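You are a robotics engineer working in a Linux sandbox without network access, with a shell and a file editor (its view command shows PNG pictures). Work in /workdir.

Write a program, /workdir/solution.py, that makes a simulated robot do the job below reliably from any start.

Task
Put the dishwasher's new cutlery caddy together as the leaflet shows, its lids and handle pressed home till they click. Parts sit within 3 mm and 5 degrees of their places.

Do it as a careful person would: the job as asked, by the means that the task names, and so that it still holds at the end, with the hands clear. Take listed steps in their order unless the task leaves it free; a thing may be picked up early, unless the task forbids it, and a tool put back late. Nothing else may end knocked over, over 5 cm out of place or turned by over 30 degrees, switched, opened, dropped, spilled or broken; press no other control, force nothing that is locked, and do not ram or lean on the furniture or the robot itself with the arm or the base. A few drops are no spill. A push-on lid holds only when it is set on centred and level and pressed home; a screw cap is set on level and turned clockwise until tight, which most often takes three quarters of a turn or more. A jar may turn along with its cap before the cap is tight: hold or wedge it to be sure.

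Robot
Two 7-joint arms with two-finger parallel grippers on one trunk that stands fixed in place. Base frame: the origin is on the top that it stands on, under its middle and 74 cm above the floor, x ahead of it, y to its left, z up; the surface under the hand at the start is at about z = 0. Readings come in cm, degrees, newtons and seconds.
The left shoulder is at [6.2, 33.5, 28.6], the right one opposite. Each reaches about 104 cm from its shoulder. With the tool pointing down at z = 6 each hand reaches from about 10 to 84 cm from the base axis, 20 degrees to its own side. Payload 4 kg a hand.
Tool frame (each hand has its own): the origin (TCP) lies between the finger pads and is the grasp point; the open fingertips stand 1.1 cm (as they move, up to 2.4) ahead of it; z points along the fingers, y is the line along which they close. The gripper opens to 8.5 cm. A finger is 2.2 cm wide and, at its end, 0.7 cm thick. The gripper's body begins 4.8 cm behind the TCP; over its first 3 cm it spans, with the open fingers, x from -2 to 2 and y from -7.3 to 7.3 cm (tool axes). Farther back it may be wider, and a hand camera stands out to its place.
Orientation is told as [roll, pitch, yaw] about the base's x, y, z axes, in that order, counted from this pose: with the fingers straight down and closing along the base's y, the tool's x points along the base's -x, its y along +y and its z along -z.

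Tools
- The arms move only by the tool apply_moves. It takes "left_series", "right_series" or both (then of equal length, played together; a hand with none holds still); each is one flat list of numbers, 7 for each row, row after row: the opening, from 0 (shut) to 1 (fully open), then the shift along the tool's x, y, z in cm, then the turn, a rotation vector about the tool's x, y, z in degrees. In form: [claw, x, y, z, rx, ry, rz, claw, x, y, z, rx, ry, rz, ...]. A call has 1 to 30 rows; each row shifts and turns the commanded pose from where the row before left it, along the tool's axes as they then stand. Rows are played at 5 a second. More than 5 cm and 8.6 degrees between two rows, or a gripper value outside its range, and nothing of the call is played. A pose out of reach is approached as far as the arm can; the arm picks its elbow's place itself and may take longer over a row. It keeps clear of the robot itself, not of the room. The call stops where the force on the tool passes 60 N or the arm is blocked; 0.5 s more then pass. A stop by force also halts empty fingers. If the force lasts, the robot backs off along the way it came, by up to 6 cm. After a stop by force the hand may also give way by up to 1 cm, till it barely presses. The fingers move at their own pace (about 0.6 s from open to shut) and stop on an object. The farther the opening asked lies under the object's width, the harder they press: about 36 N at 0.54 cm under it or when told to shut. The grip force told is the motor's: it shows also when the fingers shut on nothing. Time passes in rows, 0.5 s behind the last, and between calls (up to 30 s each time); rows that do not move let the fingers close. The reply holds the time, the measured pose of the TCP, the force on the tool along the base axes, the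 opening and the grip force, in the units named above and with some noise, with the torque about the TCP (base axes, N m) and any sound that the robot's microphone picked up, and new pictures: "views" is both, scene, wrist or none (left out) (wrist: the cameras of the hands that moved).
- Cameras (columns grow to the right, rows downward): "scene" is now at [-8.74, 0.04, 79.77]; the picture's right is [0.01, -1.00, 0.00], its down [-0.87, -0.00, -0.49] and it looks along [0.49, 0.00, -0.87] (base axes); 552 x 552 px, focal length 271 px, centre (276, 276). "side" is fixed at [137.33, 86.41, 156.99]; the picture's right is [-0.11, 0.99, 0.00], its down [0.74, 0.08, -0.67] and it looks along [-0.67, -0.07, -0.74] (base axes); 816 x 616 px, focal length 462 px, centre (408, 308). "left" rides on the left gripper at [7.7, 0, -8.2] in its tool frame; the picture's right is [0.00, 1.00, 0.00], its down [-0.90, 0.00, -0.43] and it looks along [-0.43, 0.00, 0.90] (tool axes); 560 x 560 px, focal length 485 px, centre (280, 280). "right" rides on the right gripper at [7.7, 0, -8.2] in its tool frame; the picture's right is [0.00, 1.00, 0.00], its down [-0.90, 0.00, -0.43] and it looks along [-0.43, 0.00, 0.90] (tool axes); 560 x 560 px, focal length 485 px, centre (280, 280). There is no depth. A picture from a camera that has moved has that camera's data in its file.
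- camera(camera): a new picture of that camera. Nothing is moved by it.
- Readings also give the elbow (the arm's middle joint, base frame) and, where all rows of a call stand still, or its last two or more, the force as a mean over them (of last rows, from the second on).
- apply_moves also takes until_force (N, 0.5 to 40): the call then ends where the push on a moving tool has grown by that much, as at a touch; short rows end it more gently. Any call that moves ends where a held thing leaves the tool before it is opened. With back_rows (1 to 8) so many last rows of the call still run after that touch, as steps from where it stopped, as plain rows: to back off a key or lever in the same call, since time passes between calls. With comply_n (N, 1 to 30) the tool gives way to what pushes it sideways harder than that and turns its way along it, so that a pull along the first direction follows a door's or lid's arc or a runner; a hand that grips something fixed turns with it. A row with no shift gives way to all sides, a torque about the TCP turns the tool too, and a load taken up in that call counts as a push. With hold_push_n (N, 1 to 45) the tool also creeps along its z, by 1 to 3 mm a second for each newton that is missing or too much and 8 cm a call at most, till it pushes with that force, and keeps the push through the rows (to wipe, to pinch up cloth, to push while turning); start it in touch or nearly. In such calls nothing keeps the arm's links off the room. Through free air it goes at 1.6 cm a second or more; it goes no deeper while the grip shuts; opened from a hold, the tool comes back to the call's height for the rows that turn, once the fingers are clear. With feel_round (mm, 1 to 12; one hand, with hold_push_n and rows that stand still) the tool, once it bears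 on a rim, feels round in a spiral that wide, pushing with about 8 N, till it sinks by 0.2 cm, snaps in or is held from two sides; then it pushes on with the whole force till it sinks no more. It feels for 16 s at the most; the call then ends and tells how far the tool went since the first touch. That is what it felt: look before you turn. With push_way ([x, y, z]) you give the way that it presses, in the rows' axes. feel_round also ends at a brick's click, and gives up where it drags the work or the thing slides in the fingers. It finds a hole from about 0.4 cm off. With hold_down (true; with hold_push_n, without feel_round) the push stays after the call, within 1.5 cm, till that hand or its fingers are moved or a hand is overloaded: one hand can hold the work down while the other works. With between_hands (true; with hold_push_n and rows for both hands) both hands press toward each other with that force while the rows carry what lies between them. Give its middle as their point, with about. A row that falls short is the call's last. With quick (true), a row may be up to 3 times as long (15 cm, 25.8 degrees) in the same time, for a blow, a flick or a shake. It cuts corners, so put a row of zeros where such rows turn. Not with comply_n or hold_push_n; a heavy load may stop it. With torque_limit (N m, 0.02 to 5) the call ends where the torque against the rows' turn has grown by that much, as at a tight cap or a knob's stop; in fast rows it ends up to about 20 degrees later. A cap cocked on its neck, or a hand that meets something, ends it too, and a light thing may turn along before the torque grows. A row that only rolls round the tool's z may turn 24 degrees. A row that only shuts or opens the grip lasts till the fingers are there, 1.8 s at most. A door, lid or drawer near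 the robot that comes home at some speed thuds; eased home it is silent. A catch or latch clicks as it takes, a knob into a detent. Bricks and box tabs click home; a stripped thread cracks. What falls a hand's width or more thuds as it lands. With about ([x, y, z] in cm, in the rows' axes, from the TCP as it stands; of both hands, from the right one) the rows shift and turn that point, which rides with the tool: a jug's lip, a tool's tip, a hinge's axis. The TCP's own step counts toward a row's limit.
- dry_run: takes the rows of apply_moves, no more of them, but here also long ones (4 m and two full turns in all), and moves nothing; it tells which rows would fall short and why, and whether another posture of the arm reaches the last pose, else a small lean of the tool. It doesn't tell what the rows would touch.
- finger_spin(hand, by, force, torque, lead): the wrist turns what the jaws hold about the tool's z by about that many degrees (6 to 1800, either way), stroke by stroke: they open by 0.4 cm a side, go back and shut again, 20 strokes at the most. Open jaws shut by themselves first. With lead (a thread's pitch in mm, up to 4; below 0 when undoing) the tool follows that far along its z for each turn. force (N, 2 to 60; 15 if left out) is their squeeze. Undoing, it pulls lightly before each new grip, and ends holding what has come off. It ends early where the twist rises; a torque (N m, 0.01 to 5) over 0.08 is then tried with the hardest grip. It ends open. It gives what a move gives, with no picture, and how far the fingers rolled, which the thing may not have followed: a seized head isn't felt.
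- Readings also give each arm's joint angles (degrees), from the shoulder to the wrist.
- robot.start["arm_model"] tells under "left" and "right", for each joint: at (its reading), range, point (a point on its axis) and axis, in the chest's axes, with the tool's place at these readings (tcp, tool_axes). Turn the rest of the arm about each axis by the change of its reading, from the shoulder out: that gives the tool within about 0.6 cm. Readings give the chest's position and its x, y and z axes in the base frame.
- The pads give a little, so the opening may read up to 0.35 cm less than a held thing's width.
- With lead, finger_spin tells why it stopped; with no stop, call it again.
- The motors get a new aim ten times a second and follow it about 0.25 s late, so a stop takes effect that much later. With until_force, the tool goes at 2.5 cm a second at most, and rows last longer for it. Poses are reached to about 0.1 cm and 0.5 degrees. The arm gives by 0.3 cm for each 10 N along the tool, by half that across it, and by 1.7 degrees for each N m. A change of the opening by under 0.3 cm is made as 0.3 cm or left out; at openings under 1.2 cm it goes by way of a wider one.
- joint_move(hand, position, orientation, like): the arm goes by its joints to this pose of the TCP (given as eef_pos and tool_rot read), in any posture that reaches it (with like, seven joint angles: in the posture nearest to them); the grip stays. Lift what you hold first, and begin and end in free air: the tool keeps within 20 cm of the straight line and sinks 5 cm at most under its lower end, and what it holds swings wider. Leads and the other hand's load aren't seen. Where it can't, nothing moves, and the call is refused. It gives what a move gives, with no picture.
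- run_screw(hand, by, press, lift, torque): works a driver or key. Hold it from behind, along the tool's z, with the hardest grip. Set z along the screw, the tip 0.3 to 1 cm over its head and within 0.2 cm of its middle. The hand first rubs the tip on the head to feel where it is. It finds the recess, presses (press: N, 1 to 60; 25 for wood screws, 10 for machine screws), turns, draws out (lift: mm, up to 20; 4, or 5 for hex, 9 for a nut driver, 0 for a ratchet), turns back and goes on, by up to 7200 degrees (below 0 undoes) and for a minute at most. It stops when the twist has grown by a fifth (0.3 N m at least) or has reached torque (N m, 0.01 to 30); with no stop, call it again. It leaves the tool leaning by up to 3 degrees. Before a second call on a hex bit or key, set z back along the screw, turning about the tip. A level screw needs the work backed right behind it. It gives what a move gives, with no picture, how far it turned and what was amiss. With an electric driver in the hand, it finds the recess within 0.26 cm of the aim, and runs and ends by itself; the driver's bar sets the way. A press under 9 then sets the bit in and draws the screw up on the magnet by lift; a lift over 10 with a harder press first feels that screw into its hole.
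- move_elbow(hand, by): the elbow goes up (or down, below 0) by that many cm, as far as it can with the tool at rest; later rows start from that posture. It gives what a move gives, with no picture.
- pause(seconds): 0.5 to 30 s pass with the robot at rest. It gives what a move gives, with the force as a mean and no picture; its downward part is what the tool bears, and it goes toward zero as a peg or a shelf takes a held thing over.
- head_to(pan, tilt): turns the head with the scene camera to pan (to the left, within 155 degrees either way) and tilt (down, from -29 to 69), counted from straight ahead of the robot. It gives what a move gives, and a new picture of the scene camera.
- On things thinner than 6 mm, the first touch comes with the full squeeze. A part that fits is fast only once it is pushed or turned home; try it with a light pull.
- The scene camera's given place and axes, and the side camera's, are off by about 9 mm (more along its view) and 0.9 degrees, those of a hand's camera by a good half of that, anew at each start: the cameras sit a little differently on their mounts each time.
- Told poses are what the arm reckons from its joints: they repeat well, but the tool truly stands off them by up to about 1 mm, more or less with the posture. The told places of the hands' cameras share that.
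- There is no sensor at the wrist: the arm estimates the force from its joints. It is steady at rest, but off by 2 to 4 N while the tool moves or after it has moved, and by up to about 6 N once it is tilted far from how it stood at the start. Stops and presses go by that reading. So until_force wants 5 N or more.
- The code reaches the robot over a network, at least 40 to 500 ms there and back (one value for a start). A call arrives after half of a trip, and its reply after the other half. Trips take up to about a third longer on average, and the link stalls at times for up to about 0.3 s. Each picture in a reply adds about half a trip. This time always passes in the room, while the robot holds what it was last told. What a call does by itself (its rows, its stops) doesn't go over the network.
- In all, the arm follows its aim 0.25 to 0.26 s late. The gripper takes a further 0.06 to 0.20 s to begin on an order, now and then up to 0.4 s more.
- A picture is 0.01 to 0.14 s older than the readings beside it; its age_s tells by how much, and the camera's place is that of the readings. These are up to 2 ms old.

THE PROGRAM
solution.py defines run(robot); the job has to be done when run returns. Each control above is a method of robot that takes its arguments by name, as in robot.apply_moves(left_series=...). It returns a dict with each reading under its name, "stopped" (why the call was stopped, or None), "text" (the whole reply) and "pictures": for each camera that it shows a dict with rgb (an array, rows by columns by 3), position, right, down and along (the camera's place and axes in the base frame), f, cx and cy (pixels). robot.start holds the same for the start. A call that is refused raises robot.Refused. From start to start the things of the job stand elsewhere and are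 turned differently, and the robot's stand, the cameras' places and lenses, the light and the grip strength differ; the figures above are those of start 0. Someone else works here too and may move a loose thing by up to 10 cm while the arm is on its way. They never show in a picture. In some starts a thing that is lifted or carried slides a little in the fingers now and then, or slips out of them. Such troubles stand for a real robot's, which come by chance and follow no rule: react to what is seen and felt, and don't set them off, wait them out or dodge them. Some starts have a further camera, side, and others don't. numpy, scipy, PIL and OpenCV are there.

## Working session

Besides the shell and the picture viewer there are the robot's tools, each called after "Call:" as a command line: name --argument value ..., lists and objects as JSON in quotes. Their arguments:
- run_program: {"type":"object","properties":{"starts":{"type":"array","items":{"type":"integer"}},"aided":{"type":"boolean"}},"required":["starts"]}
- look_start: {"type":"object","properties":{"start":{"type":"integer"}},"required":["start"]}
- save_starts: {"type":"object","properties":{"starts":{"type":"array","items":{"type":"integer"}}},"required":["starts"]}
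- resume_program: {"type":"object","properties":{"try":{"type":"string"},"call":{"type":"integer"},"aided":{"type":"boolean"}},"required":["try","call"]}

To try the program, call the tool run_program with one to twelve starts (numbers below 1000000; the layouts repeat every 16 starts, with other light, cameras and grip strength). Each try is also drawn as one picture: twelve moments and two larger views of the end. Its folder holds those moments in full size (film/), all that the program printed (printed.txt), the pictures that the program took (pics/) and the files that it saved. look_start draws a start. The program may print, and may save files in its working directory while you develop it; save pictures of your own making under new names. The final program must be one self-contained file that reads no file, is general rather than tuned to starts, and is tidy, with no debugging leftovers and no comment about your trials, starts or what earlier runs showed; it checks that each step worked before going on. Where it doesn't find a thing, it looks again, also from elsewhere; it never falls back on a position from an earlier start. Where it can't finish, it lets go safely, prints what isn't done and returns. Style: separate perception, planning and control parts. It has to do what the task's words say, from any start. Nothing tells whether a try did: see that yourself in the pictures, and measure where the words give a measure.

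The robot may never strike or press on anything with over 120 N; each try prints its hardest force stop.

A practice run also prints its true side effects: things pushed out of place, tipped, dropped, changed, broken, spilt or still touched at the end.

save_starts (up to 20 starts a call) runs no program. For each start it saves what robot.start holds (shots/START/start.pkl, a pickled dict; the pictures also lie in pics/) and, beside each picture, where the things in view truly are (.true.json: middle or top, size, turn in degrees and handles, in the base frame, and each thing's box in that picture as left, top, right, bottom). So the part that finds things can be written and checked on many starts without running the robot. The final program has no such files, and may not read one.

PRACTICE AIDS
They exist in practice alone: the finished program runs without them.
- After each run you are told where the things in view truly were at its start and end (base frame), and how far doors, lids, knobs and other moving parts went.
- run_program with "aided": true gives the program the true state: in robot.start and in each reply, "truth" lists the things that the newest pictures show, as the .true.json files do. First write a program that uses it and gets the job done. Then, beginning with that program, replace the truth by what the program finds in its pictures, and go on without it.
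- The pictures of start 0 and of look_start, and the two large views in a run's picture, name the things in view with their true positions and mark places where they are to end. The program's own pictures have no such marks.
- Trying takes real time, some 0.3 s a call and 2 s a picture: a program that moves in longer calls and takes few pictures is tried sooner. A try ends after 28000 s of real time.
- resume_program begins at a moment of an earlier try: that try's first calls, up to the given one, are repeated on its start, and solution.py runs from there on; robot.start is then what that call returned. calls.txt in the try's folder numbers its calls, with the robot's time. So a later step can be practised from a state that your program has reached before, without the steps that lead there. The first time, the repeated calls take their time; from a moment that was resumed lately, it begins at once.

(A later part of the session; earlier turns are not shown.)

```bash
cd /workdir; cat src/a_geometry.py src/b_models.py
```

```text
"""Puts the cutlery caddy together in the order of its leaflet.

The long divider, the three cross dividers, the four blue lids, the two orange lids and the handle
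are found in pictures, measured again in the fingers, set in by touch and checked.
Lengths are in cm, angles in degrees and forces in newtons; poses are 4 x 4 matrices in the base frame.
"""
import itertools
from dataclasses import dataclass, field, replace

import cv2
import numpy as np
from scipy import ndimage
from scipy.optimize import least_squares
from scipy.spatial.transform import Rotation


# ----------------------------------------------------------------------------------------------
# Geometry
# ----------------------------------------------------------------------------------------------

def frame(shift=(0, 0, 0), turn=(0, 0, 0)):
    """The pose with this origin and this rotation vector."""
    pose = np.eye(4)
    pose[:3, :3] = cv2.Rodrigues(np.radians(np.array(turn, float)))[0]
    pose[:3, 3] = shift
    return pose


def inverse(pose):
    back = np.eye(4)
    back[:3, :3] = pose[:3, :3].T
    back[:3, 3] = -pose[:3, :3].T @ pose[:3, 3]
    return back


def place(pose, points):
    return np.asarray(points, float) @ pose[:3, :3].T + pose[:3, 3]


def shifted(pose, x=0.0, y=0.0, z=0.0):
    """The pose moved along the base axes."""
    return frame((x, y, z)) @ pose


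def at_height(pose, z):
    return shifted(pose, z=z - pose[2, 3])


def turn_between(first, second):
    """The rotation vector from one pose to the other, in the first one's axes."""
    return Rotation.from_matrix(first[:3, :3].T @ second[:3, :3]).as_rotvec(degrees=True)


def distance(first, second):
    return float(np.linalg.norm(first[:3, 3] - second[:3, 3]))


def heading(pose):
    return float(np.degrees(np.arctan2(pose[1, 0], pose[0, 0])))


def tilt(pose):
    return float(np.degrees(np.arccos(np.clip(pose[2, 2], -1, 1))))


def wrapped(angle, period=360.0):
    return (angle + period / 2) % period - period / 2


def level(pose):
    """The upright pose with the same origin and heading."""
    return frame(pose[:3, 3], (0, 0, heading(pose)))


@dataclass
class Box:
    pose: np.ndarray
    half: np.ndarray

    @staticmethod
    def spanning(xs, ys, zs):
        ends = np.array([xs, ys, zs], float)
        return Box(frame(ends.mean(1)), np.ptp(ends, axis=1) / 2)

    def moved(self, pose):
        return Box(pose @ self.pose, self.half)

    def grown(self, margin):
        return Box(self.pose, self.half + margin)

    def gaps(self, points):
        """The distance of each point from the box, below zero inside it."""
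        beyond = np.abs(place(inverse(self.pose), points)) - self.half
        return np.linalg.norm(np.maximum(beyond, 0), axis=-1) + np.minimum(beyond.max(-1), 0)

    def hides(self, eye, points):
        """Whether the box stands between the eye and each point."""
        back = inverse(self.pose)
        start = place(back, eye)
        ray = place(back, points) - start
        ray[np.abs(ray) < 1e-9] = 1e-9
        one, other = (-self.half - start) / ray, (self.half - start) / ray
        enters, leaves = np.minimum(one, other).max(-1), np.maximum(one, other).min(-1)
        return (enters < leaves) & (leaves > 0) & (enters < 0.998)

    def surface(self, spacing):
        """Points spread over the faces."""
        axes = [np.linspace(-h, h, int(np.ceil(2 * h / spacing)) + 1) for h in self.half]
        grid = np.stack(np.meshgrid(*axes), -1).reshape(-1, 3)
        return place(self.pose, grid[(np.abs(grid) > self.half - 1e-6).any(1)])


# ----------------------------------------------------------------------------------------------
# The parts and the hand
# ----------------------------------------------------------------------------------------------

UP = np.array([0.0, 0.0, 1.0])


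class Outline:
    """Points on a part's edges.

    Each row holds a point, its edge's direction, the way into the face that it borders, that face's
    normal and, for an edge that counts only as silhouette, the normal of the face beyond it.
    """

    def __init__(self, rows=np.zeros((0, 15))):
        self.rows = rows

    def skyline(self):
        """The same edges, each counting only where the wall under it is turned away."""
        return Outline(np.hstack([self.rows[:, :12], -self.rows[:, 6:9]]))

    def edge(self, start, end, inward, normal=UP, beyond=(0, 0, 0), spacing=0.4):
        start, end = np.array(start, float), np.array(end, float)
        length = np.linalg.norm(end - start)
        count = max(1, round(length / spacing))
        points = start + np.outer((np.arange(count) + 0.5) / count, end - start)
        rest = np.concatenate([(end - start) / length, inward, normal, beyond])
        self.rows = np.vstack([self.rows, np.hstack([points, np.tile(rest, (count, 1))])])

    def rectangle(self, xs, ys, z, spacing=0.4, hole=False):
        """Adds the border of a level face, or of a hole in one."""
        for end, way in ((0, 1), (1, -1)):
            way = -way if hole else way
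            self.edge((xs[end], ys[0], z), (xs[end], ys[1], z), (way, 0, 0), spacing=spacing)
            self.edge((xs[0], ys[end], z), (xs[1], ys[end], z), (0, way, 0), spacing=spacing)

    def silhouette(self, box, along, rounding=0.0, spacing=0.5):
        """Adds those edges of a box, which may be rounded, that run along one of its axes."""
        first, second, length = np.eye(3)[[(along + 1) % 3, (along + 2) % 3, along]]
        corners = []
        for quarter, signs in enumerate(((1, 1), (-1, 1), (-1, -1), (1, -1))):
            middle = box.pose[:3, 3] + (signs[0] * first + signs[1] * second) * (box.half - rounding)
            for angle in np.radians(90 * quarter + np.linspace(0, 90, 4 if rounding else 1)):
                corners.append(middle + rounding * (np.cos(angle) * first + np.sin(angle) * second))
        sides = np.roll(corners, -1, 0) - corners
        sides /= np.linalg.norm(sides, axis=1, keepdims=True)
        normals = np.cross(sides, length)
        reach = length * (box.half - rounding)
        for i, corner in enumerate(corners):
            self.edge(corner - reach, corner + reach, sides[i], normals[i], normals[i - 1], spacing)
            self.edge(corner - reach, corner + reach, -sides[i - 1], normals[i - 1], normals[i], spacing)


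@dataclass(eq=False)
class Shape:
    """A kind of part. Its frame lies in the middle of its top face, with z up."""
    name: str
    colour: tuple               # weights of red, green and blue that make it stand out
    outline: Outline
    solids: list                # boxes that it fills
    height: float               # of its top face over its foot
    spread: tuple               # how far it may stand from a rough upright pose, along and about its axes
    screens: list = field(default_factory=list)     # boxes that hide its own edges

    @property
    def length(self):
        return 2 * float(np.linalg.norm(self.outline.rows[:, :2], axis=1).max())

    @property
    def heading_step(self):
        return min(4.0, 45.0 / self.length)


BOARD_TOP = 0.8
SHELL_HEIGHT = 9.5
DIVIDER_HEIGHT = 9.1
DIVIDER_HALF = 0.2
CELL_PITCH = 5.9
SLOT_HALF = 0.25
LID_HALF = (2.85, 2.9)
LID_DEPTH = 0.8
TAB = Box.spanning((-1.55, 1.55), (-0.25, 0.25), (0, 1.5))
HANDLE_HEIGHT = 10.2


def shell_shape():
    outline = Outline()
    outline.rectangle((-5.6, 5.6), (-11.6, 11.6), 0, hole=True)
    for s in (1, -1):
        outline.edge((5.9 * s, -11.9, 0), (5.9 * s, 11.9, 0), (-s, 0, 0))
        outline.edge((-1.12, 13.35 * s, 0), (1.12, 13.35 * s, 0), (0, -s, 0), spacing=0.25)
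        outline.rectangle((-0.92, 0.92), sorted((12.1 * s, 13.12 * s)), 0, spacing=0.3, hole=True)
        for t in (1, -1):
            outline.edge((1.2 * t, 11.9 * s, 0), (5.9 * t, 11.9 * s, 0), (0, -s, 0))
            outline.edge((1.12 * t, 12.0 * s, 0), (1.12 * t, 13.35 * s, 0), (-t, 0, 0), spacing=0.25)
    solids = [Box.spanning((-5.9, 5.9), (-11.9, 11.9), (-SHELL_HEIGHT, 0)),
              Box.spanning((-1.12, 1.12), (-13.35, 13.35), (-3, 0))]
    return Shape("shell", (0, 0, 1), outline, solids, SHELL_HEIGHT, (1, 1, 0.08, 0.1, 0.1, 2))


def divider_shape(name, half_length, slots):
    """A plate that runs along x, with slots in its top edge at the given places."""
    outline = Outline()
    ends = [-half_length] + [s + d for s in slots for d in (-SLOT_HALF, SLOT_HALF)] + [half_length]
    for xs in zip(ends[::2], ends[1::2]):
        for s in (1, -1):
            outline.edge((xs[0], DIVIDER_HALF * s, 0), (xs[1], DIVIDER_HALF * s, 0), (0, -s, 0), spacing=0.3)
        for x, s in zip(xs, (1, -1)):
            outline.edge((x, -0.1, 0), (x, 0.1, 0), (s, 0, 0), spacing=0.05)
    plate = Box.spanning((-half_length, half_length), (-DIVIDER_HALF, DIVIDER_HALF), (-DIVIDER_HEIGHT, 0))
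    outline.silhouette(plate, along=2)
    return Shape(name, (0, 0, 1), outline, [plate], DIVIDER_HEIGHT, (1, 1, 0.03, 2, 0.2, 3))


def lid_shape(name, colour, holes, pitch, width):
    """A square grid with a tab on top that runs along x."""
    outline = Outline()
    outline.rectangle((-LID_HALF[0], LID_HALF[0]), (-LID_HALF[1], LID_HALF[1]), 0, spacing=0.2)
    for i, j in itertools.product(np.arange(holes) - (holes - 1) / 2, repeat=2):
        xs, ys = (k * p + np.array([-w, w]) / 2 for k, p, w in zip((i, j), pitch, width))
        outline.rectangle(xs, ys, 0, hole=True)
    plate = Box.spanning((-LID_HALF[0], LID_HALF[0]), (-LID_HALF[1], LID_HALF[1]), (-LID_DEPTH, 0))
    return Shape(name, colour, outline, [plate, TAB], LID_DEPTH, (1, 1, 1, 6, 6, 5), [TAB.grown(0.05)])


def handle_shape():
    """A bar that runs along x, with a leg at each end."""
    outline = Outline()
    bar = Box.spanning((-13.05, 13.05), (-0.8, 0.8), (-1.2, 0))
    legs = [Box.spanning((12.25 * s, 12.95 * s), (-0.75, 0.75), (-HANDLE_HEIGHT, -1.2)) for s in (1, -1)]
    outline.silhouette(bar, along=0, rounding=0.3, spacing=0.4)
    outline.silhouette(bar, along=1, rounding=0.3, spacing=0.1)
    for leg in legs:
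        outline.silhouette(leg, along=2, spacing=0.8)
    return Shape("handle", (-1.2, 0, 0.5), outline, [bar] + legs, HANDLE_HEIGHT, (1, 1, 0.03, 2, 0.2, 3),
                 [bar.grown(-0.12)])


SHELL = shell_shape()
LONG_DIVIDER = divider_shape("long divider", 11.5, (-CELL_PITCH, 0, CELL_PITCH))
CROSS_DIVIDER = divider_shape("cross divider", 5.5, ())
BLUE_LID = lid_shape("blue lid", (-0.6, 0, 1), 3, (1.635, 1.67), (1.365, 1.40))
ORANGE_LID = lid_shape("orange lid", (1, 0, 0), 7, (0.705, 0.72), (0.41, 0.43))
HANDLE = handle_shape()
LIDS = (BLUE_LID, ORANGE_LID)

# Against the pale caddy a lid is told by its hue and by the edges that no wall adjoins.
OVER_CADDY = {lid: replace(lid, colour=hue, outline=lid.outline.skyline())
              for lid, hue in zip(LIDS, ((-1, 0, 1), (1, 0, -1)))}

FINGER_REACH = 2.4
CAMERA_IN_TOOL = frame((7.7, 0, -8.2), (0, -25.5, 0)) @ frame(turn=(0, 0, 90))


def finger_boxes(opening):
    """The fingers and their links, in the tool's frame."""
    tip = FINGER_REACH - 1.3 * (opening / 8.5) ** 2
    inner = opening / 2
    knuckle = 6.4 + 0.9 * min(1.0, opening / 5)
    boxes = []
    for s in (1, -1):
        boxes.append(Box.spanning((-1.1, 1.1), (inner * s, (inner + 0.75) * s), (tip - 0.7, tip)))
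        boxes.append(Box.spanning((-1.1, 1.1), (inner * s, (inner + 1.4) * s), (tip - 4.2, tip - 0.7)))
        for share, (near, far) in zip((0.25, 0.55, 0.85, 1), ((4.2, 5.4), (5.4, 6.6), (6.6, 7.8), (7.8, 11))):
            outer = inner + 2.2 + share * (knuckle - inner - 2.2)
            boxes.append(Box.spanning((-2, 2), (inner * (1 - share) * s, outer * s), (tip - far, tip - near)))
    return boxes


def hand_boxes(opening):
    """All of the hand with its camera and wrist, in the tool's frame."""
    return finger_boxes(opening) + [
        Box.spanning((-3.8, 3.8), (-3.8, 3.8), (-24, -8.6)),
        Box.spanning((3.8, 10.2), (-1.4, 1.4), (-12.5, -8.0)),
        Box.spanning((3.8, 8.2), (-4.6, 4.6), (-17.5, -13.8))]
```

```bash
cd /workdir; cat src/c_perception.py
```

```text
# ----------------------------------------------------------------------------------------------
# Perception: measuring in pictures
# ----------------------------------------------------------------------------------------------

class View:
    """A picture, where it was taken from and the boxes known to stand in the way."""

    def __init__(self, picture, mount=np.eye(4), screens=()):
        self.rgb = picture["rgb"].astype(np.float32)
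        self.focal = float(picture["f"])
        self.centre = np.array([picture["cx"], picture["cy"]], float) - 0.5
        self.told = frame(picture["position"])
        axes = np.column_stack([picture["right"], picture["down"], picture["along"]])
        self.told[:3, :3] = Rotation.from_matrix(axes).as_matrix()
        self.pose = self.told @ mount
        self.screens = list(screens)
        self._channels = {}

    def channel(self, colour):
        if colour not in self._channels:
            self._channels[colour] = self.rgb @ np.array(colour, np.float32)
        return self._channels[colour]

    def pixels(self, points, pose=None):
        seen = place(inverse(self.pose if pose is None else pose), points)
        return self.centre + self.focal * seen[..., :2] / np.maximum(seen[..., 2:], 0.1)

    def on_plane(self, pixels, height):
        """Where the rays through these pixels meet a level plane."""
        flat = (np.asarray(pixels, float) - self.centre) / self.focal
        rays = np.concatenate([flat, np.ones_like(flat[..., :1])], -1) @ self.pose[:3, :3].T
        return self.pose[:3, 3] + rays * (height - self.pose[2, 3]) / np.minimum(rays[..., 2:], -0.05)

    def shows(self, points, screens=(), border=3):
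        """Whether each point is in the picture and not hidden."""
        pixels = self.pixels(points)
        shown = ((pixels > border) & (pixels < np.array(self.rgb.shape[1::-1]) - 1 - border)).all(-1)
        for box in [*self.screens, *screens]:
            shown &= ~box.hides(self.pose[:3, 3], points)
        return shown

    def sample(self, image, pixels):
        pixels = pixels.astype(np.float32)
        return cv2.remap(image, pixels[..., 0], pixels[..., 1], cv2.INTER_LINEAR, borderMode=cv2.BORDER_REPLICATE)


@dataclass
class Sighting:
    """A fitted pose, the share of the visible outline that lies on edges, and how much was visible."""
    pose: np.ndarray
    support: float
    points: int


def visible_outline(view, shape, pose, screens):
    """The outline points that a view shows: in the part's frame, as pixels, and their inward normals."""
    rows = shape.outline.rows
    to_eye = place(inverse(pose), view.pose[:3, 3]) - rows[:, :3]
    to_eye /= np.linalg.norm(to_eye, axis=1, keepdims=True)
    rows = rows[((to_eye * rows[:, 9:12]).sum(1) > 0) & ((to_eye * rows[:, 12:15]).sum(1) <= 0)]
    rows = rows[view.shows(place(pose, rows[:, :3]), [*screens, *(box.moved(pose) for box in shape.screens)])]
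    pixels, ahead, inside = (view.pixels(place(pose, rows[:, :3] + step))
                             for step in (0, 0.01 * rows[:, 3:6], 0.01 * rows[:, 6:9]))
    normals = (ahead - pixels) @ [[0, 1], [-1, 0]]
    normals /= np.linalg.norm(normals, axis=1, keepdims=True) + 1e-12
    normals *= np.sign(((inside - pixels) * normals).sum(1, keepdims=True))
    return rows[:, :3], pixels, normals


def find_edges(view, colour, pixels, normals, reach):
    """The offset along each normal to the best rising edge within reach, and how clear that edge is."""
    if not len(pixels):
        return np.zeros(0), np.zeros(0)
    step, pad = 0.25, 10
    offsets = np.arange(-round(reach / step) - pad, round(reach / step) + pad + 1) * step
    line = pixels[:, None] + offsets[None, :, None] * normals[:, None]
    along = (normals @ [[0, 1], [-1, 0]])[:, None]
    profile = np.mean([view.sample(view.channel(colour), line + k * along) for k in (-1.5, -0.5, 0.5, 1.5)], 0)
    slope = ndimage.gaussian_filter1d(profile, 0.7 / step, axis=1, order=1) / step
    before, middle, after = (slope[:, pad + k:slope.shape[1] - pad + k] for k in (-1, 0, 1))
    offsets = offsets[pad:-pad]
    merit = np.where((middle >= before) & (middle > after), middle, 0) * np.exp(-(offsets / reach) ** 2)
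    best = np.arange(len(pixels)), merit.argmax(1)
    bend = np.minimum(before[best] - 2 * middle[best] + after[best], -1e-6)
    offset = offsets[best[1]] + step * np.clip((before[best] - after[best]) / (2 * bend), -1, 1)
    strength = np.where(merit[best] > 0, middle[best], 0)
    return offset, strength ** 2 / (strength ** 2 + 3.0 ** 2)


def fit_pose(shape, views, guess, spread, screens=(), reach=6.0, start=None):
    """Fits a part's outline to the edges in some views.

    spread tells how far the pose may lie from the guess, along and about the part's own axes.
    """
    spread = np.append(spread, 0.3)
    state = np.zeros(7)     # shift, turn, and the pixels by which the part's colour bleeds outward
    if start is not None:
        state[:6] = np.concatenate([place(inverse(guess), start[:3, 3]), turn_between(guess, start)])
    nudges = np.diag([1e-3] * 3 + [1e-2] * 3 + [1e-2])

    def pose_of(values):
        return guess @ frame(values[:3], values[3:6])

    def matches(radius):
        found = []
        for view in views:
            points, pixels, normals = visible_outline(view, shape, pose_of(state), screens)
            offset, clarity = find_edges(view, shape.colour, pixels, normals, radius)
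            found.append((view, points, pixels + offset[:, None] * normals, normals, clarity))
        return found

    def misses(values, found):
        pose = pose_of(values)
        return np.concatenate([((view.pixels(place(pose, points)) - edges) * normals).sum(1) - values[6]
                               for view, points, edges, normals, _ in found])

    for radius in np.geomspace(reach, 1.75, max(2, round(2.2 * np.log2(reach)))):
        found = matches(radius)
        clarity = np.concatenate([match[4] for match in found])
        scale = max(0.45, radius / 4)
        for _ in range(4):
            miss = misses(state, found)
            slopes = np.column_stack([(misses(state + n, found) - miss) / n.sum() for n in nudges])
            weight = clarity / (1 + (miss / scale) ** 2) / (2.0 * scale) ** 2
            state -= np.linalg.solve(slopes.T @ (weight[:, None] * slopes) + np.diag(spread ** -2.0),
                                     slopes.T @ (weight * miss) + state / spread ** 2)
    found = matches(2.5)
    agree = np.concatenate([match[4] for match in found]) * np.exp(-(misses(state, found) / 1.2) ** 2)
    return Sighting(pose_of(state), float(agree.sum() / max(len(agree), 12)), len(agree))


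def scan_plane(view, shape, plane, radius, headings, cell=0.12, count=1, screens=()):
    """The likeliest poses of a part whose top face lies in a plane, around its origin, with their scores."""
    rows = shape.outline.rows
    rows = rows[(rows[:, 11] > 0.01) & (rows[:, 14] <= 0.01) & (rows[:, 2] > -0.5)]
    inward = rows[:, 6:8] / np.linalg.norm(rows[:, 6:8], axis=1, keepdims=True)
    size = int(np.linalg.norm(rows[:, :2], axis=1).max() / cell) + 2
    ticks = np.arange(-int(radius / cell) - size, int(radius / cell) + size + 1) * cell
    grid = np.stack([*np.meshgrid(ticks, ticks, indexing="ij"), np.zeros((len(ticks),) * 2)], -1)
    blur = max(0.3, 0.4 * cell * view.focal / distance(view.pose, plane))
    flat = view.sample(cv2.GaussianBlur(view.channel(shape.colour), (0, 0), blur), view.pixels(place(plane, grid)))
    slope = np.stack([ndimage.gaussian_filter(flat, 0.8, order=order) for order in ((1, 0), (0, 1))], -1)
    slope /= np.linalg.norm(slope, axis=-1, keepdims=True) + 6.0
    shown = view.shows(place(plane, grid[::3, ::3]), screens, border=1)
    slope *= shown.repeat(3, 0).repeat(3, 1)[:len(ticks), :len(ticks), None]
    best = np.full((len(ticks) - 2 * size,) * 2, -1.0)
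    turned = np.zeros_like(best)
    for angle in headings:
        turn = frame(turn=(0, 0, angle))[:2, :2]
        spots = np.round(rows[:, :2] @ turn.T / cell).astype(int) + size
        stencil = np.zeros((2 * size + 1, 2 * size + 1, 2), np.float32)
        np.add.at(stencil, tuple(spots.T), inward @ turn.T / len(rows))
        score = cv2.matchTemplate(slope, stencil, cv2.TM_CCORR)
        turned[score > best] = angle
        best = np.maximum(best, score)
    peaks = np.argwhere(best == ndimage.maximum_filter(best, int(4.0 / cell)))
    peaks = sorted(map(tuple, peaks), key=lambda peak: -best[peak])[:count]
    return [(best[i, j], plane @ frame(grid[i + size, j + size], (0, 0, turned[i, j]))) for i, j in peaks]


def tab_share(view, shape, pose):
    """How well the lid's colour fills the place where its tab should hide the holes."""
    tab = [(x, y, 1.45) for x in np.linspace(-1.35, 1.35, 28) for y in (-0.1, 0.1)]
    return np.percentile(view.sample(view.channel(shape.colour), view.pixels(place(pose, [tab]))), 15)


def refine(shape, view, rough, screens=(), rises=(0,), radius=1.2):
    """The best fit among starts at several heights, and for a lid at several tilts, around a rough pose."""
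    tips = [(0, 0, 0)]
    if shape in LIDS:
        rises = (-0.8, 0, 0.8)
        tips += [(11 * np.cos(angle), 11 * np.sin(angle), 0) for angle in np.arange(8) * np.pi / 4]
    starts = []
    for rise, tip in itertools.product(rises, tips):
        plane = level(rough) @ frame(turn=tip)
        plane[:3, 3] = view.on_plane(view.pixels(rough[:3, 3]), rough[2, 3] + rise)
        starts += scan_plane(view, shape, plane, radius, np.arange(-3, 4) * shape.heading_step / 2, screens=screens)
    starts.sort(key=lambda start: -start[0])
    fits = [fit_pose(shape, [view], pose, shape.spread, screens, reach=3.5) for _, pose in starts[:3]]
    best = max(fits, key=lambda fit: fit.support)
    if shape in LIDS:
        other = fit_pose(shape, [view], best.pose @ frame(turn=(0, 0, 90)), shape.spread, screens, reach=3.5)
        best = max(best, other, key=lambda fit: tab_share(view, shape, fit.pose))
    return best


def search(shape, view, middle, radius, screens=(), count=1, rises=(0,)):
    """The upright parts of one kind that a view shows around a place, best first."""
    plane = frame((*middle[:2], BOARD_TOP + shape.height))
    headings = np.arange(-90, 0 if shape in LIDS else 90, shape.heading_step)
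    cell = 0.12 if shape in LIDS else 0.2
    found = [refine(shape, view, pose, screens, rises)
             for score, pose in scan_plane(view, shape, plane, radius, headings, cell, count, screens) if score > 0.12]
    return sorted(found, key=lambda sighting: -sighting.support)


def held_lid(shape, view, expected):
    """A lid in the fingers, which may have slid down or, less often, along them or round."""
    def best(alongs, tips):
        starts = [shifted(expected, z=-slide) @ frame((along, 0, 0), (0, tip, 0))
                  for slide, along, tip in itertools.product(np.arange(-0.2, 1.3, 0.2), alongs, tips)]
        fits = [fit_pose(OVER_CADDY[shape], [view], pose, (0.08, 0.03, 0.15, 0.3, 1, 0.3), reach=5) for pose in starts]
        return max(fits, key=lambda fit: fit.support - 0.05 * distance(fit.pose, expected))
    sighting = best([0], [0])
    return sighting if sighting.support > 0.6 else best(np.arange(-3, 4) * 0.25, np.arange(-2, 3) * 6)


def calibrate_camera(views, shell_poses):
    """How a hand camera sits on its mount, and the shell's pose, from the shell as seen from several sides."""
    corners = np.array([(x, y, 0) for x in (-5.9, 5.9) for y in (-11.9, 0, 11.9)])
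    seen = [view.pixels(place(pose, corners)) for view, pose in zip(views, shell_poses)]
    guess = level(shell_poses[0])
    spread = np.array([0.4] * 3 + [0.5] * 3 + [3, 3, 3, 0.05, 0.05, 3] + [0.03] * 3 * len(views))

    def misses(values):
        mount, shell = frame(values[:3], values[3:6]), guess @ frame(values[6:9], values[9:12])
        errors = [view.pixels(place(shell, corners), shifted(view.told, *sag) @ mount) - pixels
                  for view, pixels, sag in zip(views, seen, values[12:].reshape(-1, 3))]
        return np.concatenate([np.ravel(errors) / 0.15, values / spread])

    result = least_squares(misses, np.zeros(len(spread)), x_scale=spread)
    values = result.x
    misfit = float(np.sqrt(np.mean(result.fun ** 2)))
    return frame(values[:3], values[3:6]), level(guess @ frame(values[6:9], values[9:12])), misfit
```

```bash
cd /workdir; cat src/e_planning.py
```

```text
# ----------------------------------------------------------------------------------------------
# Planning
# ----------------------------------------------------------------------------------------------

class Trouble(Exception):
    """A step did not go as planned."""


class Unreachable(Trouble):
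    """An arm has no free way to where it should go."""


FINGERS_DOWN = frame(turn=(180, 0, 0))
HALF_TURN = frame(turn=(0, 0, 180))
UPPER_ARM, FOREARM, WRIST_IN_TOOL = 42.1, 31.4, (0, 0, -31.0)

# The leaflet's steps: each part's place in the shell's frame, whose y runs along the shell.
STEPS = (
    [(LONG_DIVIDER, frame((0, 0, -0.05), (0, 0, 90)))]
    + [(CROSS_DIVIDER, frame((0, row * CELL_PITCH, -0.05))) for row in (0, 1, -1)]
    + [(BLUE_LID, frame((2.9 * side, row * CELL_PITCH, 0.3))) for side in (1, -1) for row in (-0.5, 0.5)]
    + [(ORANGE_LID, frame((2.9 * side, -1.5 * side * CELL_PITCH, 0.3))) for side in (1, -1)]
    + [(HANDLE, frame((0, 0, 7.7), (0, 0, 90)))])


@dataclass(eq=False)
class Part:
    shape: Shape
    pose: np.ndarray

    def boxes(self):
        return [box.moved(self.pose) for box in self.shape.solids]


class Bench:
    """What is known of the table: the shell, the loose parts and, in the shell's frame, the fitted ones."""

    def __init__(self, shoulders):
        self.shell = None
        self.loose, self.fitted = [], []
        self.back = 42.0        # up to this distance ahead the table is known to hold only parts
        self.posts = [Box.spanning((x - 5, x + 5), (y - 5, y + 5), (0, z + 6))
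                      for x, y, z in [*shoulders, (0, 0, 40)]]

    def note_shell(self, pose):
        self.shell = Part(SHELL, frame(pose[:3, 3], (0, 0, wrapped(heading(pose), 180))))

    def has_room(self, shape, pose):
        """Whether a part could be at this pose without running through a known one."""
        core = Box.spanning((-0.4 * shape.length, 0.4 * shape.length), (0, 0), (-shape.height, -0.6 * shape.height))
        return (all(distance(part.pose, pose) > 3 for part in self.loose)
                and clearance([pose], [core], self.boxes()) > -0.15)

    def shell_shape(self):
        """The shell, with the lids and the handle that hide parts of its rim."""
        covers = [part for part in self.fitted if part.shape in (*LIDS, HANDLE)]
        return replace(SHELL, screens=[box for part in covers for box in part.boxes()])

    def caddy_boxes(self):
        return [box.moved(self.shell.pose) for part in self.fitted for box in part.boxes()]

    def boxes(self, without=None):
        parts = [part for part in [self.shell, *self.loose] if part not in (None, without)]
        return [box for part in parts for box in part.boxes()] + (self.caddy_boxes() if self.shell else [])

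    def obstacles(self, without=None):
        """All known things, the robot's posts and the room behind the parts, where the leaflet leans."""
        self.back = max([self.back] + [box.surface(50)[:, 0].max() + 3 for box in self.boxes()])
        behind = Box.spanning((0, 30), (-90, 90), (0, 31)).moved(frame((self.back, 0, 0), (0, 30, 0)))
        return self.boxes(without) + self.posts + [behind]


def pointing_down(position, bearing, lean=0.0):
    """The tool pose with the camera's side toward a bearing and the fingers leaning toward that side."""
    return frame(position, (0, 0, bearing)) @ FINGERS_DOWN @ frame(turn=(0, lean, 0))


def aimed_at(tool, point, range_):
    """The tool pose, turned like the given one, whose camera has the point in the middle of its picture."""
    return shifted(tool, *(point - place(tool @ CAMERA_IN_TOOL, (0, 0, range_))))


def posture(shoulder, tool):
    """The angles of an arm with its elbow up: its bearing, shoulder, elbow, wrist bend and wrist turn."""
    reach = place(tool, WRIST_IN_TOOL) - shoulder
    span = np.linalg.norm(reach)
    bearing = np.arctan2(reach[1], reach[0])
    elbow = np.arccos(np.clip((span ** 2 - UPPER_ARM ** 2 - FOREARM ** 2) / (2 * UPPER_ARM * FOREARM), -1, 1))
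    upper = np.arccos(reach[2] / span) - np.arctan2(FOREARM * np.sin(elbow), UPPER_ARM + FOREARM * np.cos(elbow))
    forearm = [*np.sin(upper + elbow) * np.array([np.cos(bearing), np.sin(bearing)]), np.cos(upper + elbow)]
    bend = np.arccos(np.clip(tool[:3, 2] @ forearm, -1, 1))
    return (*np.degrees([bearing, upper, elbow, bend]), wrapped(heading(tool) - np.degrees(bearing)))


def strain(shoulder, tool):
    """How awkward a pose is for an arm: 0 when easy, infinite when out of its reach."""
    bearing, upper, elbow, bend, turn = posture(shoulder, tool)
    if abs(bearing) > 115 or upper < -25 or not 25 < elbow < 142 or bend > 111 or abs(turn) > 150:
        return np.inf
    excess = np.array([(15 - upper) / 10, (elbow - 132) / 10, (50 - elbow) / 15, (bend - 100) / 10,
                       (abs(turn) - 110) / 40])
    return float((np.maximum(excess, 0) ** 2).sum() + 0.1 * (turn / 150) ** 2)


def between(shoulder, start, goal, arc):
    """Poses on the way to the goal, straight or in an arc round the shoulder, that keep the wrist in its range."""
    first, last = posture(shoulder, start), posture(shoulder, goal)
    swing = last[0] - first[0]
    spin = swing + last[4] - first[4]
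    rest = turn_between(start, frame(turn=(0, 0, -spin)) @ goal)
    radii = [np.linalg.norm((place(pose, WRIST_IN_TOOL) - shoulder)[:2]) for pose in (start, goal)]
    length = max(distance(start, goal), np.radians(abs(swing)) * np.mean(radii) if arc else 0)
    count = int(max(1, np.ceil(length / 4.5), np.ceil((abs(spin) + np.linalg.norm(rest)) / 8.4)))
    poses = []
    for share in np.arange(1, count + 1) / count:
        pose = frame(turn=(0, 0, share * spin)) @ start @ frame(turn=share * rest)
        pose[:3, 3] = start[:3, 3] + share * (goal[:3, 3] - start[:3, 3])
        if arc:
            wrist = place(frame(shoulder, (0, 0, first[0] + share * swing)), (np.interp(share, (0, 1), radii), 0, 0))
            pose[:2, 3] += (wrist - place(pose, WRIST_IN_TOOL))[:2]
        poses.append(pose)
    return poses


def clearance(poses, boxes, obstacles):
    """The least gap between the obstacles and some boxes that ride with the tool through these poses."""
    body = np.vstack([box.surface(1.2) for box in boxes])
    points = np.vstack([place(pose, body) for pose in poses])
    low, high = points.min(0), points.max(0)
    gap = 5.0
    for box in obstacles:
        extent = np.abs(box.pose[:3, :3]) @ box.half + gap
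        if (box.pose[:3, 3] + extent > low).all() and (box.pose[:3, 3] - extent < high).all():
            near = points[(np.abs(points - box.pose[:3, 3]) < extent).all(1)]
            gap = box.gaps(near).min(initial=gap)
    return float(gap)


def routes(shoulder, start, goal, boxes, obstacles):
    """Ways up, across and down, each at the lowest height that leaves room under the hand and its load."""
    parts_level = Box.spanning((-50, 100), (-100, 100), (0, BOARD_TOP + HANDLE_HEIGHT))
    for arc in (True, False):
        for height in np.arange(max(start[2, 3], goal[2, 3]), 46, 1.0):
            above = at_height(start, height)
            across = [above] + between(shoulder, above, at_height(goal, height), arc)
            if clearance(across, boxes, obstacles + [parts_level]) > 2.5:
                yield across + [goal]
                break


def viewpoints(shoulder, point, range_, turn=None, lean=25.0):
    """Poses from which a hand's camera sees a point, by ease and by nearness to a wished turn and lean."""
    bearing = np.degrees(np.arctan2(point[1] - shoulder[1], point[0] - shoulder[0]))
    ranked = []
    for spin, tip in itertools.product(range(-135, 136, 15), range(-10, 26, 5)):
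        tool = aimed_at(pointing_down((0, 0, 0), bearing + spin, tip), point, range_)
        wish = ((tip - lean) / 20) ** 2 + (0 if turn is None else ((spin - turn) / 25) ** 2)
        ranked.append((strain(shoulder, tool) + wish, tool))
    return [tool for cost, tool in sorted(ranked, key=lambda entry: entry[0]) if cost < np.inf]


@dataclass
class Hold:
    """How a kind of part is held. Heights are in the part's frame."""
    width: float
    opening: float      # of the fingers as they come and go
    top: float          # where the gripped stretch begins
    tips: float         # how far down the fingers reach
    range_: float       # from how far it is looked at
    looks: tuple = (0,)     # and with the hand turned by how much from the grasp


HOLDS = {
    LONG_DIVIDER: Hold(0.4, 2.2, 0, -3.4, 33),
    CROSS_DIVIDER: Hold(0.4, 2.2, 0, -3.4, 26),
    BLUE_LID: Hold(0.5, 2.0, 1.5, 0.2, 23),
    ORANGE_LID: Hold(0.5, 2.0, 1.5, 0.2, 23),
    HANDLE: Hold(1.6, 4.0, 0, -2.9, 33, (90, -90)),
}


def grasps(shape):
    """Tool poses in a part's frame, each with what its lean costs."""
    hold = HOLDS[shape]
    middle = (hold.top + hold.tips) / 2
    for lean, bearing in itertools.product(range(-30, 31, 6), (0, 180)):
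        slant = np.radians(abs(lean))
        beyond = (middle - hold.tips - 1.1 * np.sin(slant)) / np.cos(slant)
        yield (lean / 15) ** 2, pointing_down((0, 0, middle), bearing, lean) @ frame((0, 0, beyond - FINGER_REACH))


def placing(shoulder, seat, grip):
    """Of a seat's two ways round, the one that is easier for the arm, and its strain."""
    def cost(pose):
        return strain(shoulder, shifted(pose @ inverse(grip), z=6))
    best = min(seat, seat @ HALF_TURN, key=cost)
    return best, cost(best)


def grasp_options(hands, bench, part, seat):
    """The ways to take a part and bring it to its seat, easiest first: each a hand and its grasp."""
    ranked = []
    for hand, (cost, grasp) in itertools.product(hands, grasps(part.shape)):
        tool = part.pose @ grasp
        cost += strain(hand.shoulder, tool) + strain(hand.shoulder, shifted(tool, z=10))
        cost += placing(hand.shoulder, bench.shell.pose @ seat, inverse(grasp))[1]
        ranked.append((cost + distance(frame(hand.shoulder), tool) / 15, hand, grasp))
    boxes, obstacles = hand_boxes(HOLDS[part.shape].opening), bench.obstacles(without=part)
    for cost, hand, grasp in sorted(ranked, key=lambda entry: entry[0]):
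        descent = [shifted(part.pose @ grasp, z=z) for z in range(0, 15, 2)]
        if cost < np.inf and clearance(descent, boxes, obstacles) > 0.3:
            yield hand, grasp


def turned_like(pose, other):
    """Of a part's two ways round, the one nearer to another pose."""
    return pose if pose[:3, 0] @ other[:3, 0] > 0 else pose @ HALF_TURN


def tap_pattern(step, along, across):
    """Offsets along and across a part, nearest first, at which to feel for its way in."""
    grid = itertools.product(range(-along, along + 1), range(-across, across + 1))
    return step * np.array(sorted(grid, key=lambda spot: (spot[0] / along) ** 2 + (spot[1] / across) ** 2))


def jaws_aligned(grip):
    """A part's pose in the tool's frame once the jaws have centred it and squared it up."""
    across = np.array([0.0, np.sign(grip[1, 1]), 0.0])
    along = grip[:3, 0] * [1, 0, 1] / np.linalg.norm(grip[::2, 0])
    aligned = frame(grip[:3, 3] * [1, 0, 1])
    aligned[:3, :3] = np.column_stack([along, across, np.cross(along, across)])
    return aligned
```

```bash
cd /workdir; cat src/f_control.py src/g_scout.py
```

```text
# ----------------------------------------------------------------------------------------------
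# Control
# ----------------------------------------------------------------------------------------------

class Dropped(Trouble):
    """The held part has left the fingers."""


class Hand:
    """One arm. It keeps track of the commanded pose and turns poses into rows."""

    AIM_STEP = 0.1      # the arm follows its aim in steps of this size

    def __init__(self, robot, side):
        self.robot, self.side = robot, side
        model = robot.start["arm_model"][side]
        self.shoulder = np.add(robot.start["chest position"], model["point"][1])
        self.joint_sense = np.sign(model["axis"][0][2])
        self.load = None        # the held part, with its pose in the tool's frame
        self.mount = np.eye(4)
        self.claw = 1.0
        self.clicks = 0         # how often something was heard to click home
        self._read(robot.start)
        self.aim = self.pose

    def _read(self, reply):
        self.pose = frame(reply[self.side + "_eef_pos"])
        turn = Rotation.from_euler("xyz", reply[self.side + "_tool_rot"], degrees=True)
        self.pose[:3, :3] = turn.as_matrix() @ np.diag([-1.0, 1.0, -1.0])
        self.opening = reply[self.side + "_opening"]
        self.force = np.array(reply[self.side + "_force"])
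        self.joints = reply[self.side + "_joint angles"]

    def _rows(self, poses, step, turn_step=8.5):
        """The rows that lead from the commanded pose through these poses."""
        rows, here = [], self.aim
        for pose in poses:
            shift, turn = pose[:3, 3] - here[:3, 3], turn_between(here, pose)
            count = int(max(1, np.ceil(np.linalg.norm(shift) / step), np.ceil(np.linalg.norm(turn) / turn_step)))
            for _ in range(count):
                rows.append([*(shift @ here[:3, :3] / count), *(turn / count)])
                here = here @ frame(rows[-1][:3], rows[-1][3:])
        return rows

    def _series(self, rows):
        return {self.side + "_series": [float(value) for row in rows for value in (self.claw, *row)]}

    def _play(self, rows, picture=False, **options):
        """Plays rows until they end or are stopped, and returns the last reply."""
        while True:
            batch, rows = rows[:30], rows[30:]
            views = "wrist" if picture and not rows else "none"
            reply = self.robot.apply_moves(views=views, **self._series(batch), **options)
            self._read(reply)
            self.clicks += sum(str(reply.get("heard")).count(word) for word in ("snap", "click"))
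            for row in batch:
                self.aim = self.aim @ frame(row[:3], row[3:])
            astray = distance(self.aim, self.pose) > 0.3 or np.linalg.norm(turn_between(self.aim, self.pose)) > 1.2
            if reply["stopped"] or astray and not rows:
                self.aim = self.pose
            if reply["stopped"] and "left the tool" in reply["stopped"]:
                name, self.load = self.load.shape.name if self.load else "part", None
                raise Dropped(f"the {name} slipped out of the fingers")
            if reply["stopped"] or not rows:
                return reply

    def move(self, poses, step=4.9, look=False, rest=True):
        """Goes through the poses in free air and comes to rest. With look, returns the view from there."""
        reply = self._play(self._rows(poses + poses[-1:] * (2 if look else int(rest)), step), picture=look)
        if reply["stopped"] or distance(self.pose, poses[-1]) > 1.0:
            raise Trouble(f"the {self.side} arm did not get to its goal ({reply['stopped'] or 'out of reach'})")
        return self._view(reply["pictures"][self.side]) if look else None

    def look(self):
        return self.move([self.aim], look=True)

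    def _view(self, picture):
        axes = np.column_stack([picture["right"], picture["down"], picture["along"]])
        position = self.pose[:3, 3] + axes @ CAMERA_IN_TOOL[:3, :3].T @ CAMERA_IN_TOOL[:3, 3]
        fingers = [box.grown(0.15).moved(self.pose) for box in finger_boxes(self.opening)]
        return View({**picture, "position": position}, self.mount, fingers)

    def centre(self, goal, point):
        """Corrects sideways until a point that rides with the tool is as near to its place as it gets."""
        for _ in range(3):
            steps = np.round((place(goal, point) - place(self.pose, point))[:2] / self.AIM_STEP / 1.1)
            if not steps.any():
                break
            self.move([shifted(self.aim, *(steps * self.AIM_STEP))])

    def lower(self, depth, force=6.0, step=0.5):
        """Goes straight down by at most this much, and tells whether something pushed back that hard."""
        return bool(self._play(self._rows([shifted(self.aim, z=-depth)], step), until_force=force)["stopped"])

    def lift(self, height, step=1.5):
        self.move([shifted(self.aim, z=height)], step, rest=False)

    def relax(self):
        """Takes the push off the tool."""
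        self._play(self._rows([shifted(self.aim, z=0.03 * max(0.0, self.force[2] - 3))], 0.5))

    def untwist(self):
        """Brings the arm into the posture with its elbow up and its joints in mid-range."""
        bearing, upper, elbow, bend, turn = posture(self.shoulder, self.pose)
        like = np.array([bearing * self.joint_sense, upper, 0, elbow, 0, bend, turn * self.joint_sense])
        angles = Rotation.from_matrix(self.pose[:3, :3] @ np.diag([-1, 1, -1])).as_euler("xyz", degrees=True)
        try:
            self._read(self.robot.joint_move(hand=self.side, position=self.pose[:3, 3].tolist(),
                                             orientation=angles.tolist(), like=like.tolist()))
        except self.robot.Refused:
            return
        self.aim = self.pose

    def set_opening(self, opening):
        self.claw = opening / 8.5
        self._play(self._rows([self.aim], 1.0))

    def reaches(self, poses):
        rows = self._rows(poses[::-(len(poses) // 25 + 1)][::-1], 100.0, 170.0)
        return self.side + " hand would fall short" not in self.robot.dry_run(**self._series(rows))

    def boxes(self):
        return hand_boxes(max(self.opening, 8.5 * self.claw)) + (self.load.boxes() if self.load else [])


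class Arms:
    """Both arms, of which one works while the other waits at the side."""

    HIGH = 29.0         # from this height of the tool on, an arm may change its posture

    def __init__(self, robot):
        self.hands = [Hand(robot, "left"), Hand(robot, "right")]
        self.bench = Bench([hand.shoulder for hand in self.hands])
        self.out = list(self.hands)

    def other(self, hand):
        return self.hands[1 - self.hands.index(hand)]

    def use(self, hand):
        """Makes room for one hand, or with None parks both."""
        for other in [other for other in self.out if other is not hand]:
            x, y = other.shoulder[:2]
            self._go(other, [pointing_down((x + 30, y + aside * np.sign(y), 30), bearing)
                             for aside in (30, 18) for bearing in (0, 60 * np.sign(y))])
        self.out = [hand] if hand else []

    def way(self, hand, goal, onward=()):
        """A free way to a goal from which the arm also reaches some further poses, or None."""
        obstacles = self.bench.obstacles()
        if clearance([goal], hand.boxes(), obstacles) > 0.8:
            for poses in routes(hand.shoulder, hand.aim, goal, hand.boxes(), obstacles):
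                if hand.reaches(poses + list(onward)):
                    return poses
        return None

    def untwist(self, hand, limit):
        """Resets an arm whose upper arm has rolled further than a limit."""
        if abs(hand.joints[2]) > limit:
            if hand.pose[2, 3] < self.HIGH:
                hand.lift(self.HIGH + 1 - hand.pose[2, 3], step=4)
            hand.untwist()

    def _go(self, hand, goals, look=False):
        for limit in (np.inf if hand.load else 90, 20):
            self.untwist(hand, limit)
            for goal in goals[:10]:
                poses = self.way(hand, goal)
                if poses:
                    return hand.move(poses, look=look)
        raise Unreachable(f"the {hand.side} hand has no free way to its goal")

    def travel(self, hand, goals, look=False):
        """Goes to the first of some poses that is free and in reach."""
        self.use(hand)
        return self._go(hand, goals, look)

    def view_of(self, hand, point, range_, turn=None, lean=25.0):
        hand.claw = 1.0
        boxes, obstacles = hand.boxes(), self.bench.obstacles()
        goals = (goal for goal in viewpoints(hand.shoulder, np.array(point, float), range_, turn, lean)
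                 if clearance([goal], boxes, obstacles) > 2.5)
        return self.travel(hand, list(itertools.islice(goals, 10)), look=True)


# ----------------------------------------------------------------------------------------------
# Looking round
# ----------------------------------------------------------------------------------------------

WANTED = {LONG_DIVIDER: 1, CROSS_DIVIDER: 3, HANDLE: 1, BLUE_LID: 4, ORANGE_LID: 2}
SURE = {LONG_DIVIDER: 0.72, CROSS_DIVIDER: 0.72, HANDLE: 0.6, BLUE_LID: 0.85, ORANGE_LID: 0.85}
ENOUGH_POINTS = {LONG_DIVIDER: 150, CROSS_DIVIDER: 80, HANDLE: 90, BLUE_LID: 140, ORANGE_LID: 140}
SURVEY = ((31, 5), (29, 34), (33, -30), (31, -14), (40, -25), (20, 15), (20, -15), (40, 25), (28, -50), (28, 48))
SURVEY_RANGE, CADDY_RANGE = 47, 31
ROUGH_SHELL = replace(SHELL, spread=(1, 1, 1, 1, 1, 2))     # as seen by a camera that is not yet calibrated
ROUGH_RISES = np.arange(-1.5, 1.6, 0.5)


def shows_shell(sighting):
    return sighting.support > 0.7 and sighting.points > 150


class Scout:
    """Takes the hand cameras where they are needed and keeps the bench up to date."""

    def __init__(self, arms):
        self.arms, self.bench = arms, arms.bench

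    def views(self, spots):
        """A view of each spot in turn, from the nearer hand unless that one holds something."""
        for spot in spots:
            hand = self.arms.hands[0 if spot[1] > 0 else 1]
            try:
                yield spot, self.arms.view_of(self.arms.other(hand) if hand.load else hand, (*spot, 0), SURVEY_RANGE)
            except Unreachable:
                continue

    def find_shell(self, shape, rises=(0,)):
        last = [self.bench.shell.pose[:2, 3]] if self.bench.shell else []
        for spot, view in self.views([*last, *SURVEY]):
            for sighting in filter(shows_shell, search(shape, view, spot, 20, count=2, rises=rises)):
                return self.bench.note_shell(sighting.pose)
        raise Trouble("the shell was not found")

    def calibrate(self, hand):
        """Learns how the hand's camera sits from the shell as seen from five sides."""
        side = np.sign(hand.shoulder[1])
        for _ in range(3):
            hand.mount = np.eye(4)
            views, poses = [], []
            for turn, lean in ((135, 25), (65, 5), (0, -10), (-65, 5), (-135, 25)):
                shell = self.bench.shell.pose
                view = self.arms.view_of(hand, shell[:3, 3], CADDY_RANGE, turn * side, lean)
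                sighting = refine(ROUGH_SHELL, view, shell, rises=ROUGH_RISES, radius=3.5)
                if shows_shell(sighting):
                    views.append(view)
                    poses.append(sighting.pose)
            if len(views) >= 4:
                mount, shell, misfit = calibrate_camera(views, poses)
                if misfit < 1.2:
                    hand.mount = mount
                    return self.bench.note_shell(shell)
            self.find_shell(ROUGH_SHELL, ROUGH_RISES)
        raise Trouble(f"the {hand.side} camera could not be calibrated")

    def missing(self, shape):
        return WANTED[shape] - sum(part.shape is shape for part in self.bench.loose + self.bench.fitted)

    def survey(self, first=()):
        """Finds the loose parts anew, looking from one place after another until none is missing."""
        self.bench.loose = []
        for spot, view in self.views([*first, *SURVEY]):
            for shape in filter(self.missing, WANTED):
                screens = [box.grown(0.5) for box in self.bench.boxes()]
                for sighting in search(shape, view, spot, 22, screens, self.missing(shape) + 1):
                    sure = sighting.support > SURE[shape] and sighting.points >= ENOUGH_POINTS[shape]
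                    if sure and self.missing(shape) and self.bench.has_room(shape, sighting.pose):
                        self.bench.loose.append(Part(shape, sighting.pose))
            if not any(map(self.missing, WANTED)):
                break

    def view_caddy(self, hand, turn=None):
        """Looks at the caddy from above and measures where it stands."""
        for _ in range(2):
            view = self.arms.view_of(hand, self.bench.shell.pose[:3, 3], CADDY_RANGE, turn)
            sighting = refine(self.bench.shell_shape(), view, self.bench.shell.pose)
            if shows_shell(sighting):
                self.bench.note_shell(sighting.pose)
                return view
            self.find_shell(self.bench.shell_shape())
        raise Trouble("the caddy could not be measured")

    def seated(self, view, shape, seat):
        """Whether a view shows a part in its seat."""
        expected = self.bench.shell.pose @ seat
        covers = [box.moved(self.bench.shell.pose) for part in self.bench.fitted if part.shape in (*LIDS, HANDLE)
                  and part.pose is not seat for box in part.boxes()]
        sighting = fit_pose(OVER_CADDY.get(shape, shape), [view], expected, (0.15, 0.15, 0.1, 0.3, 0.3, 1), covers, 4)
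        return sighting.support > 0.45 and distance(sighting.pose, expected) < 0.35
```

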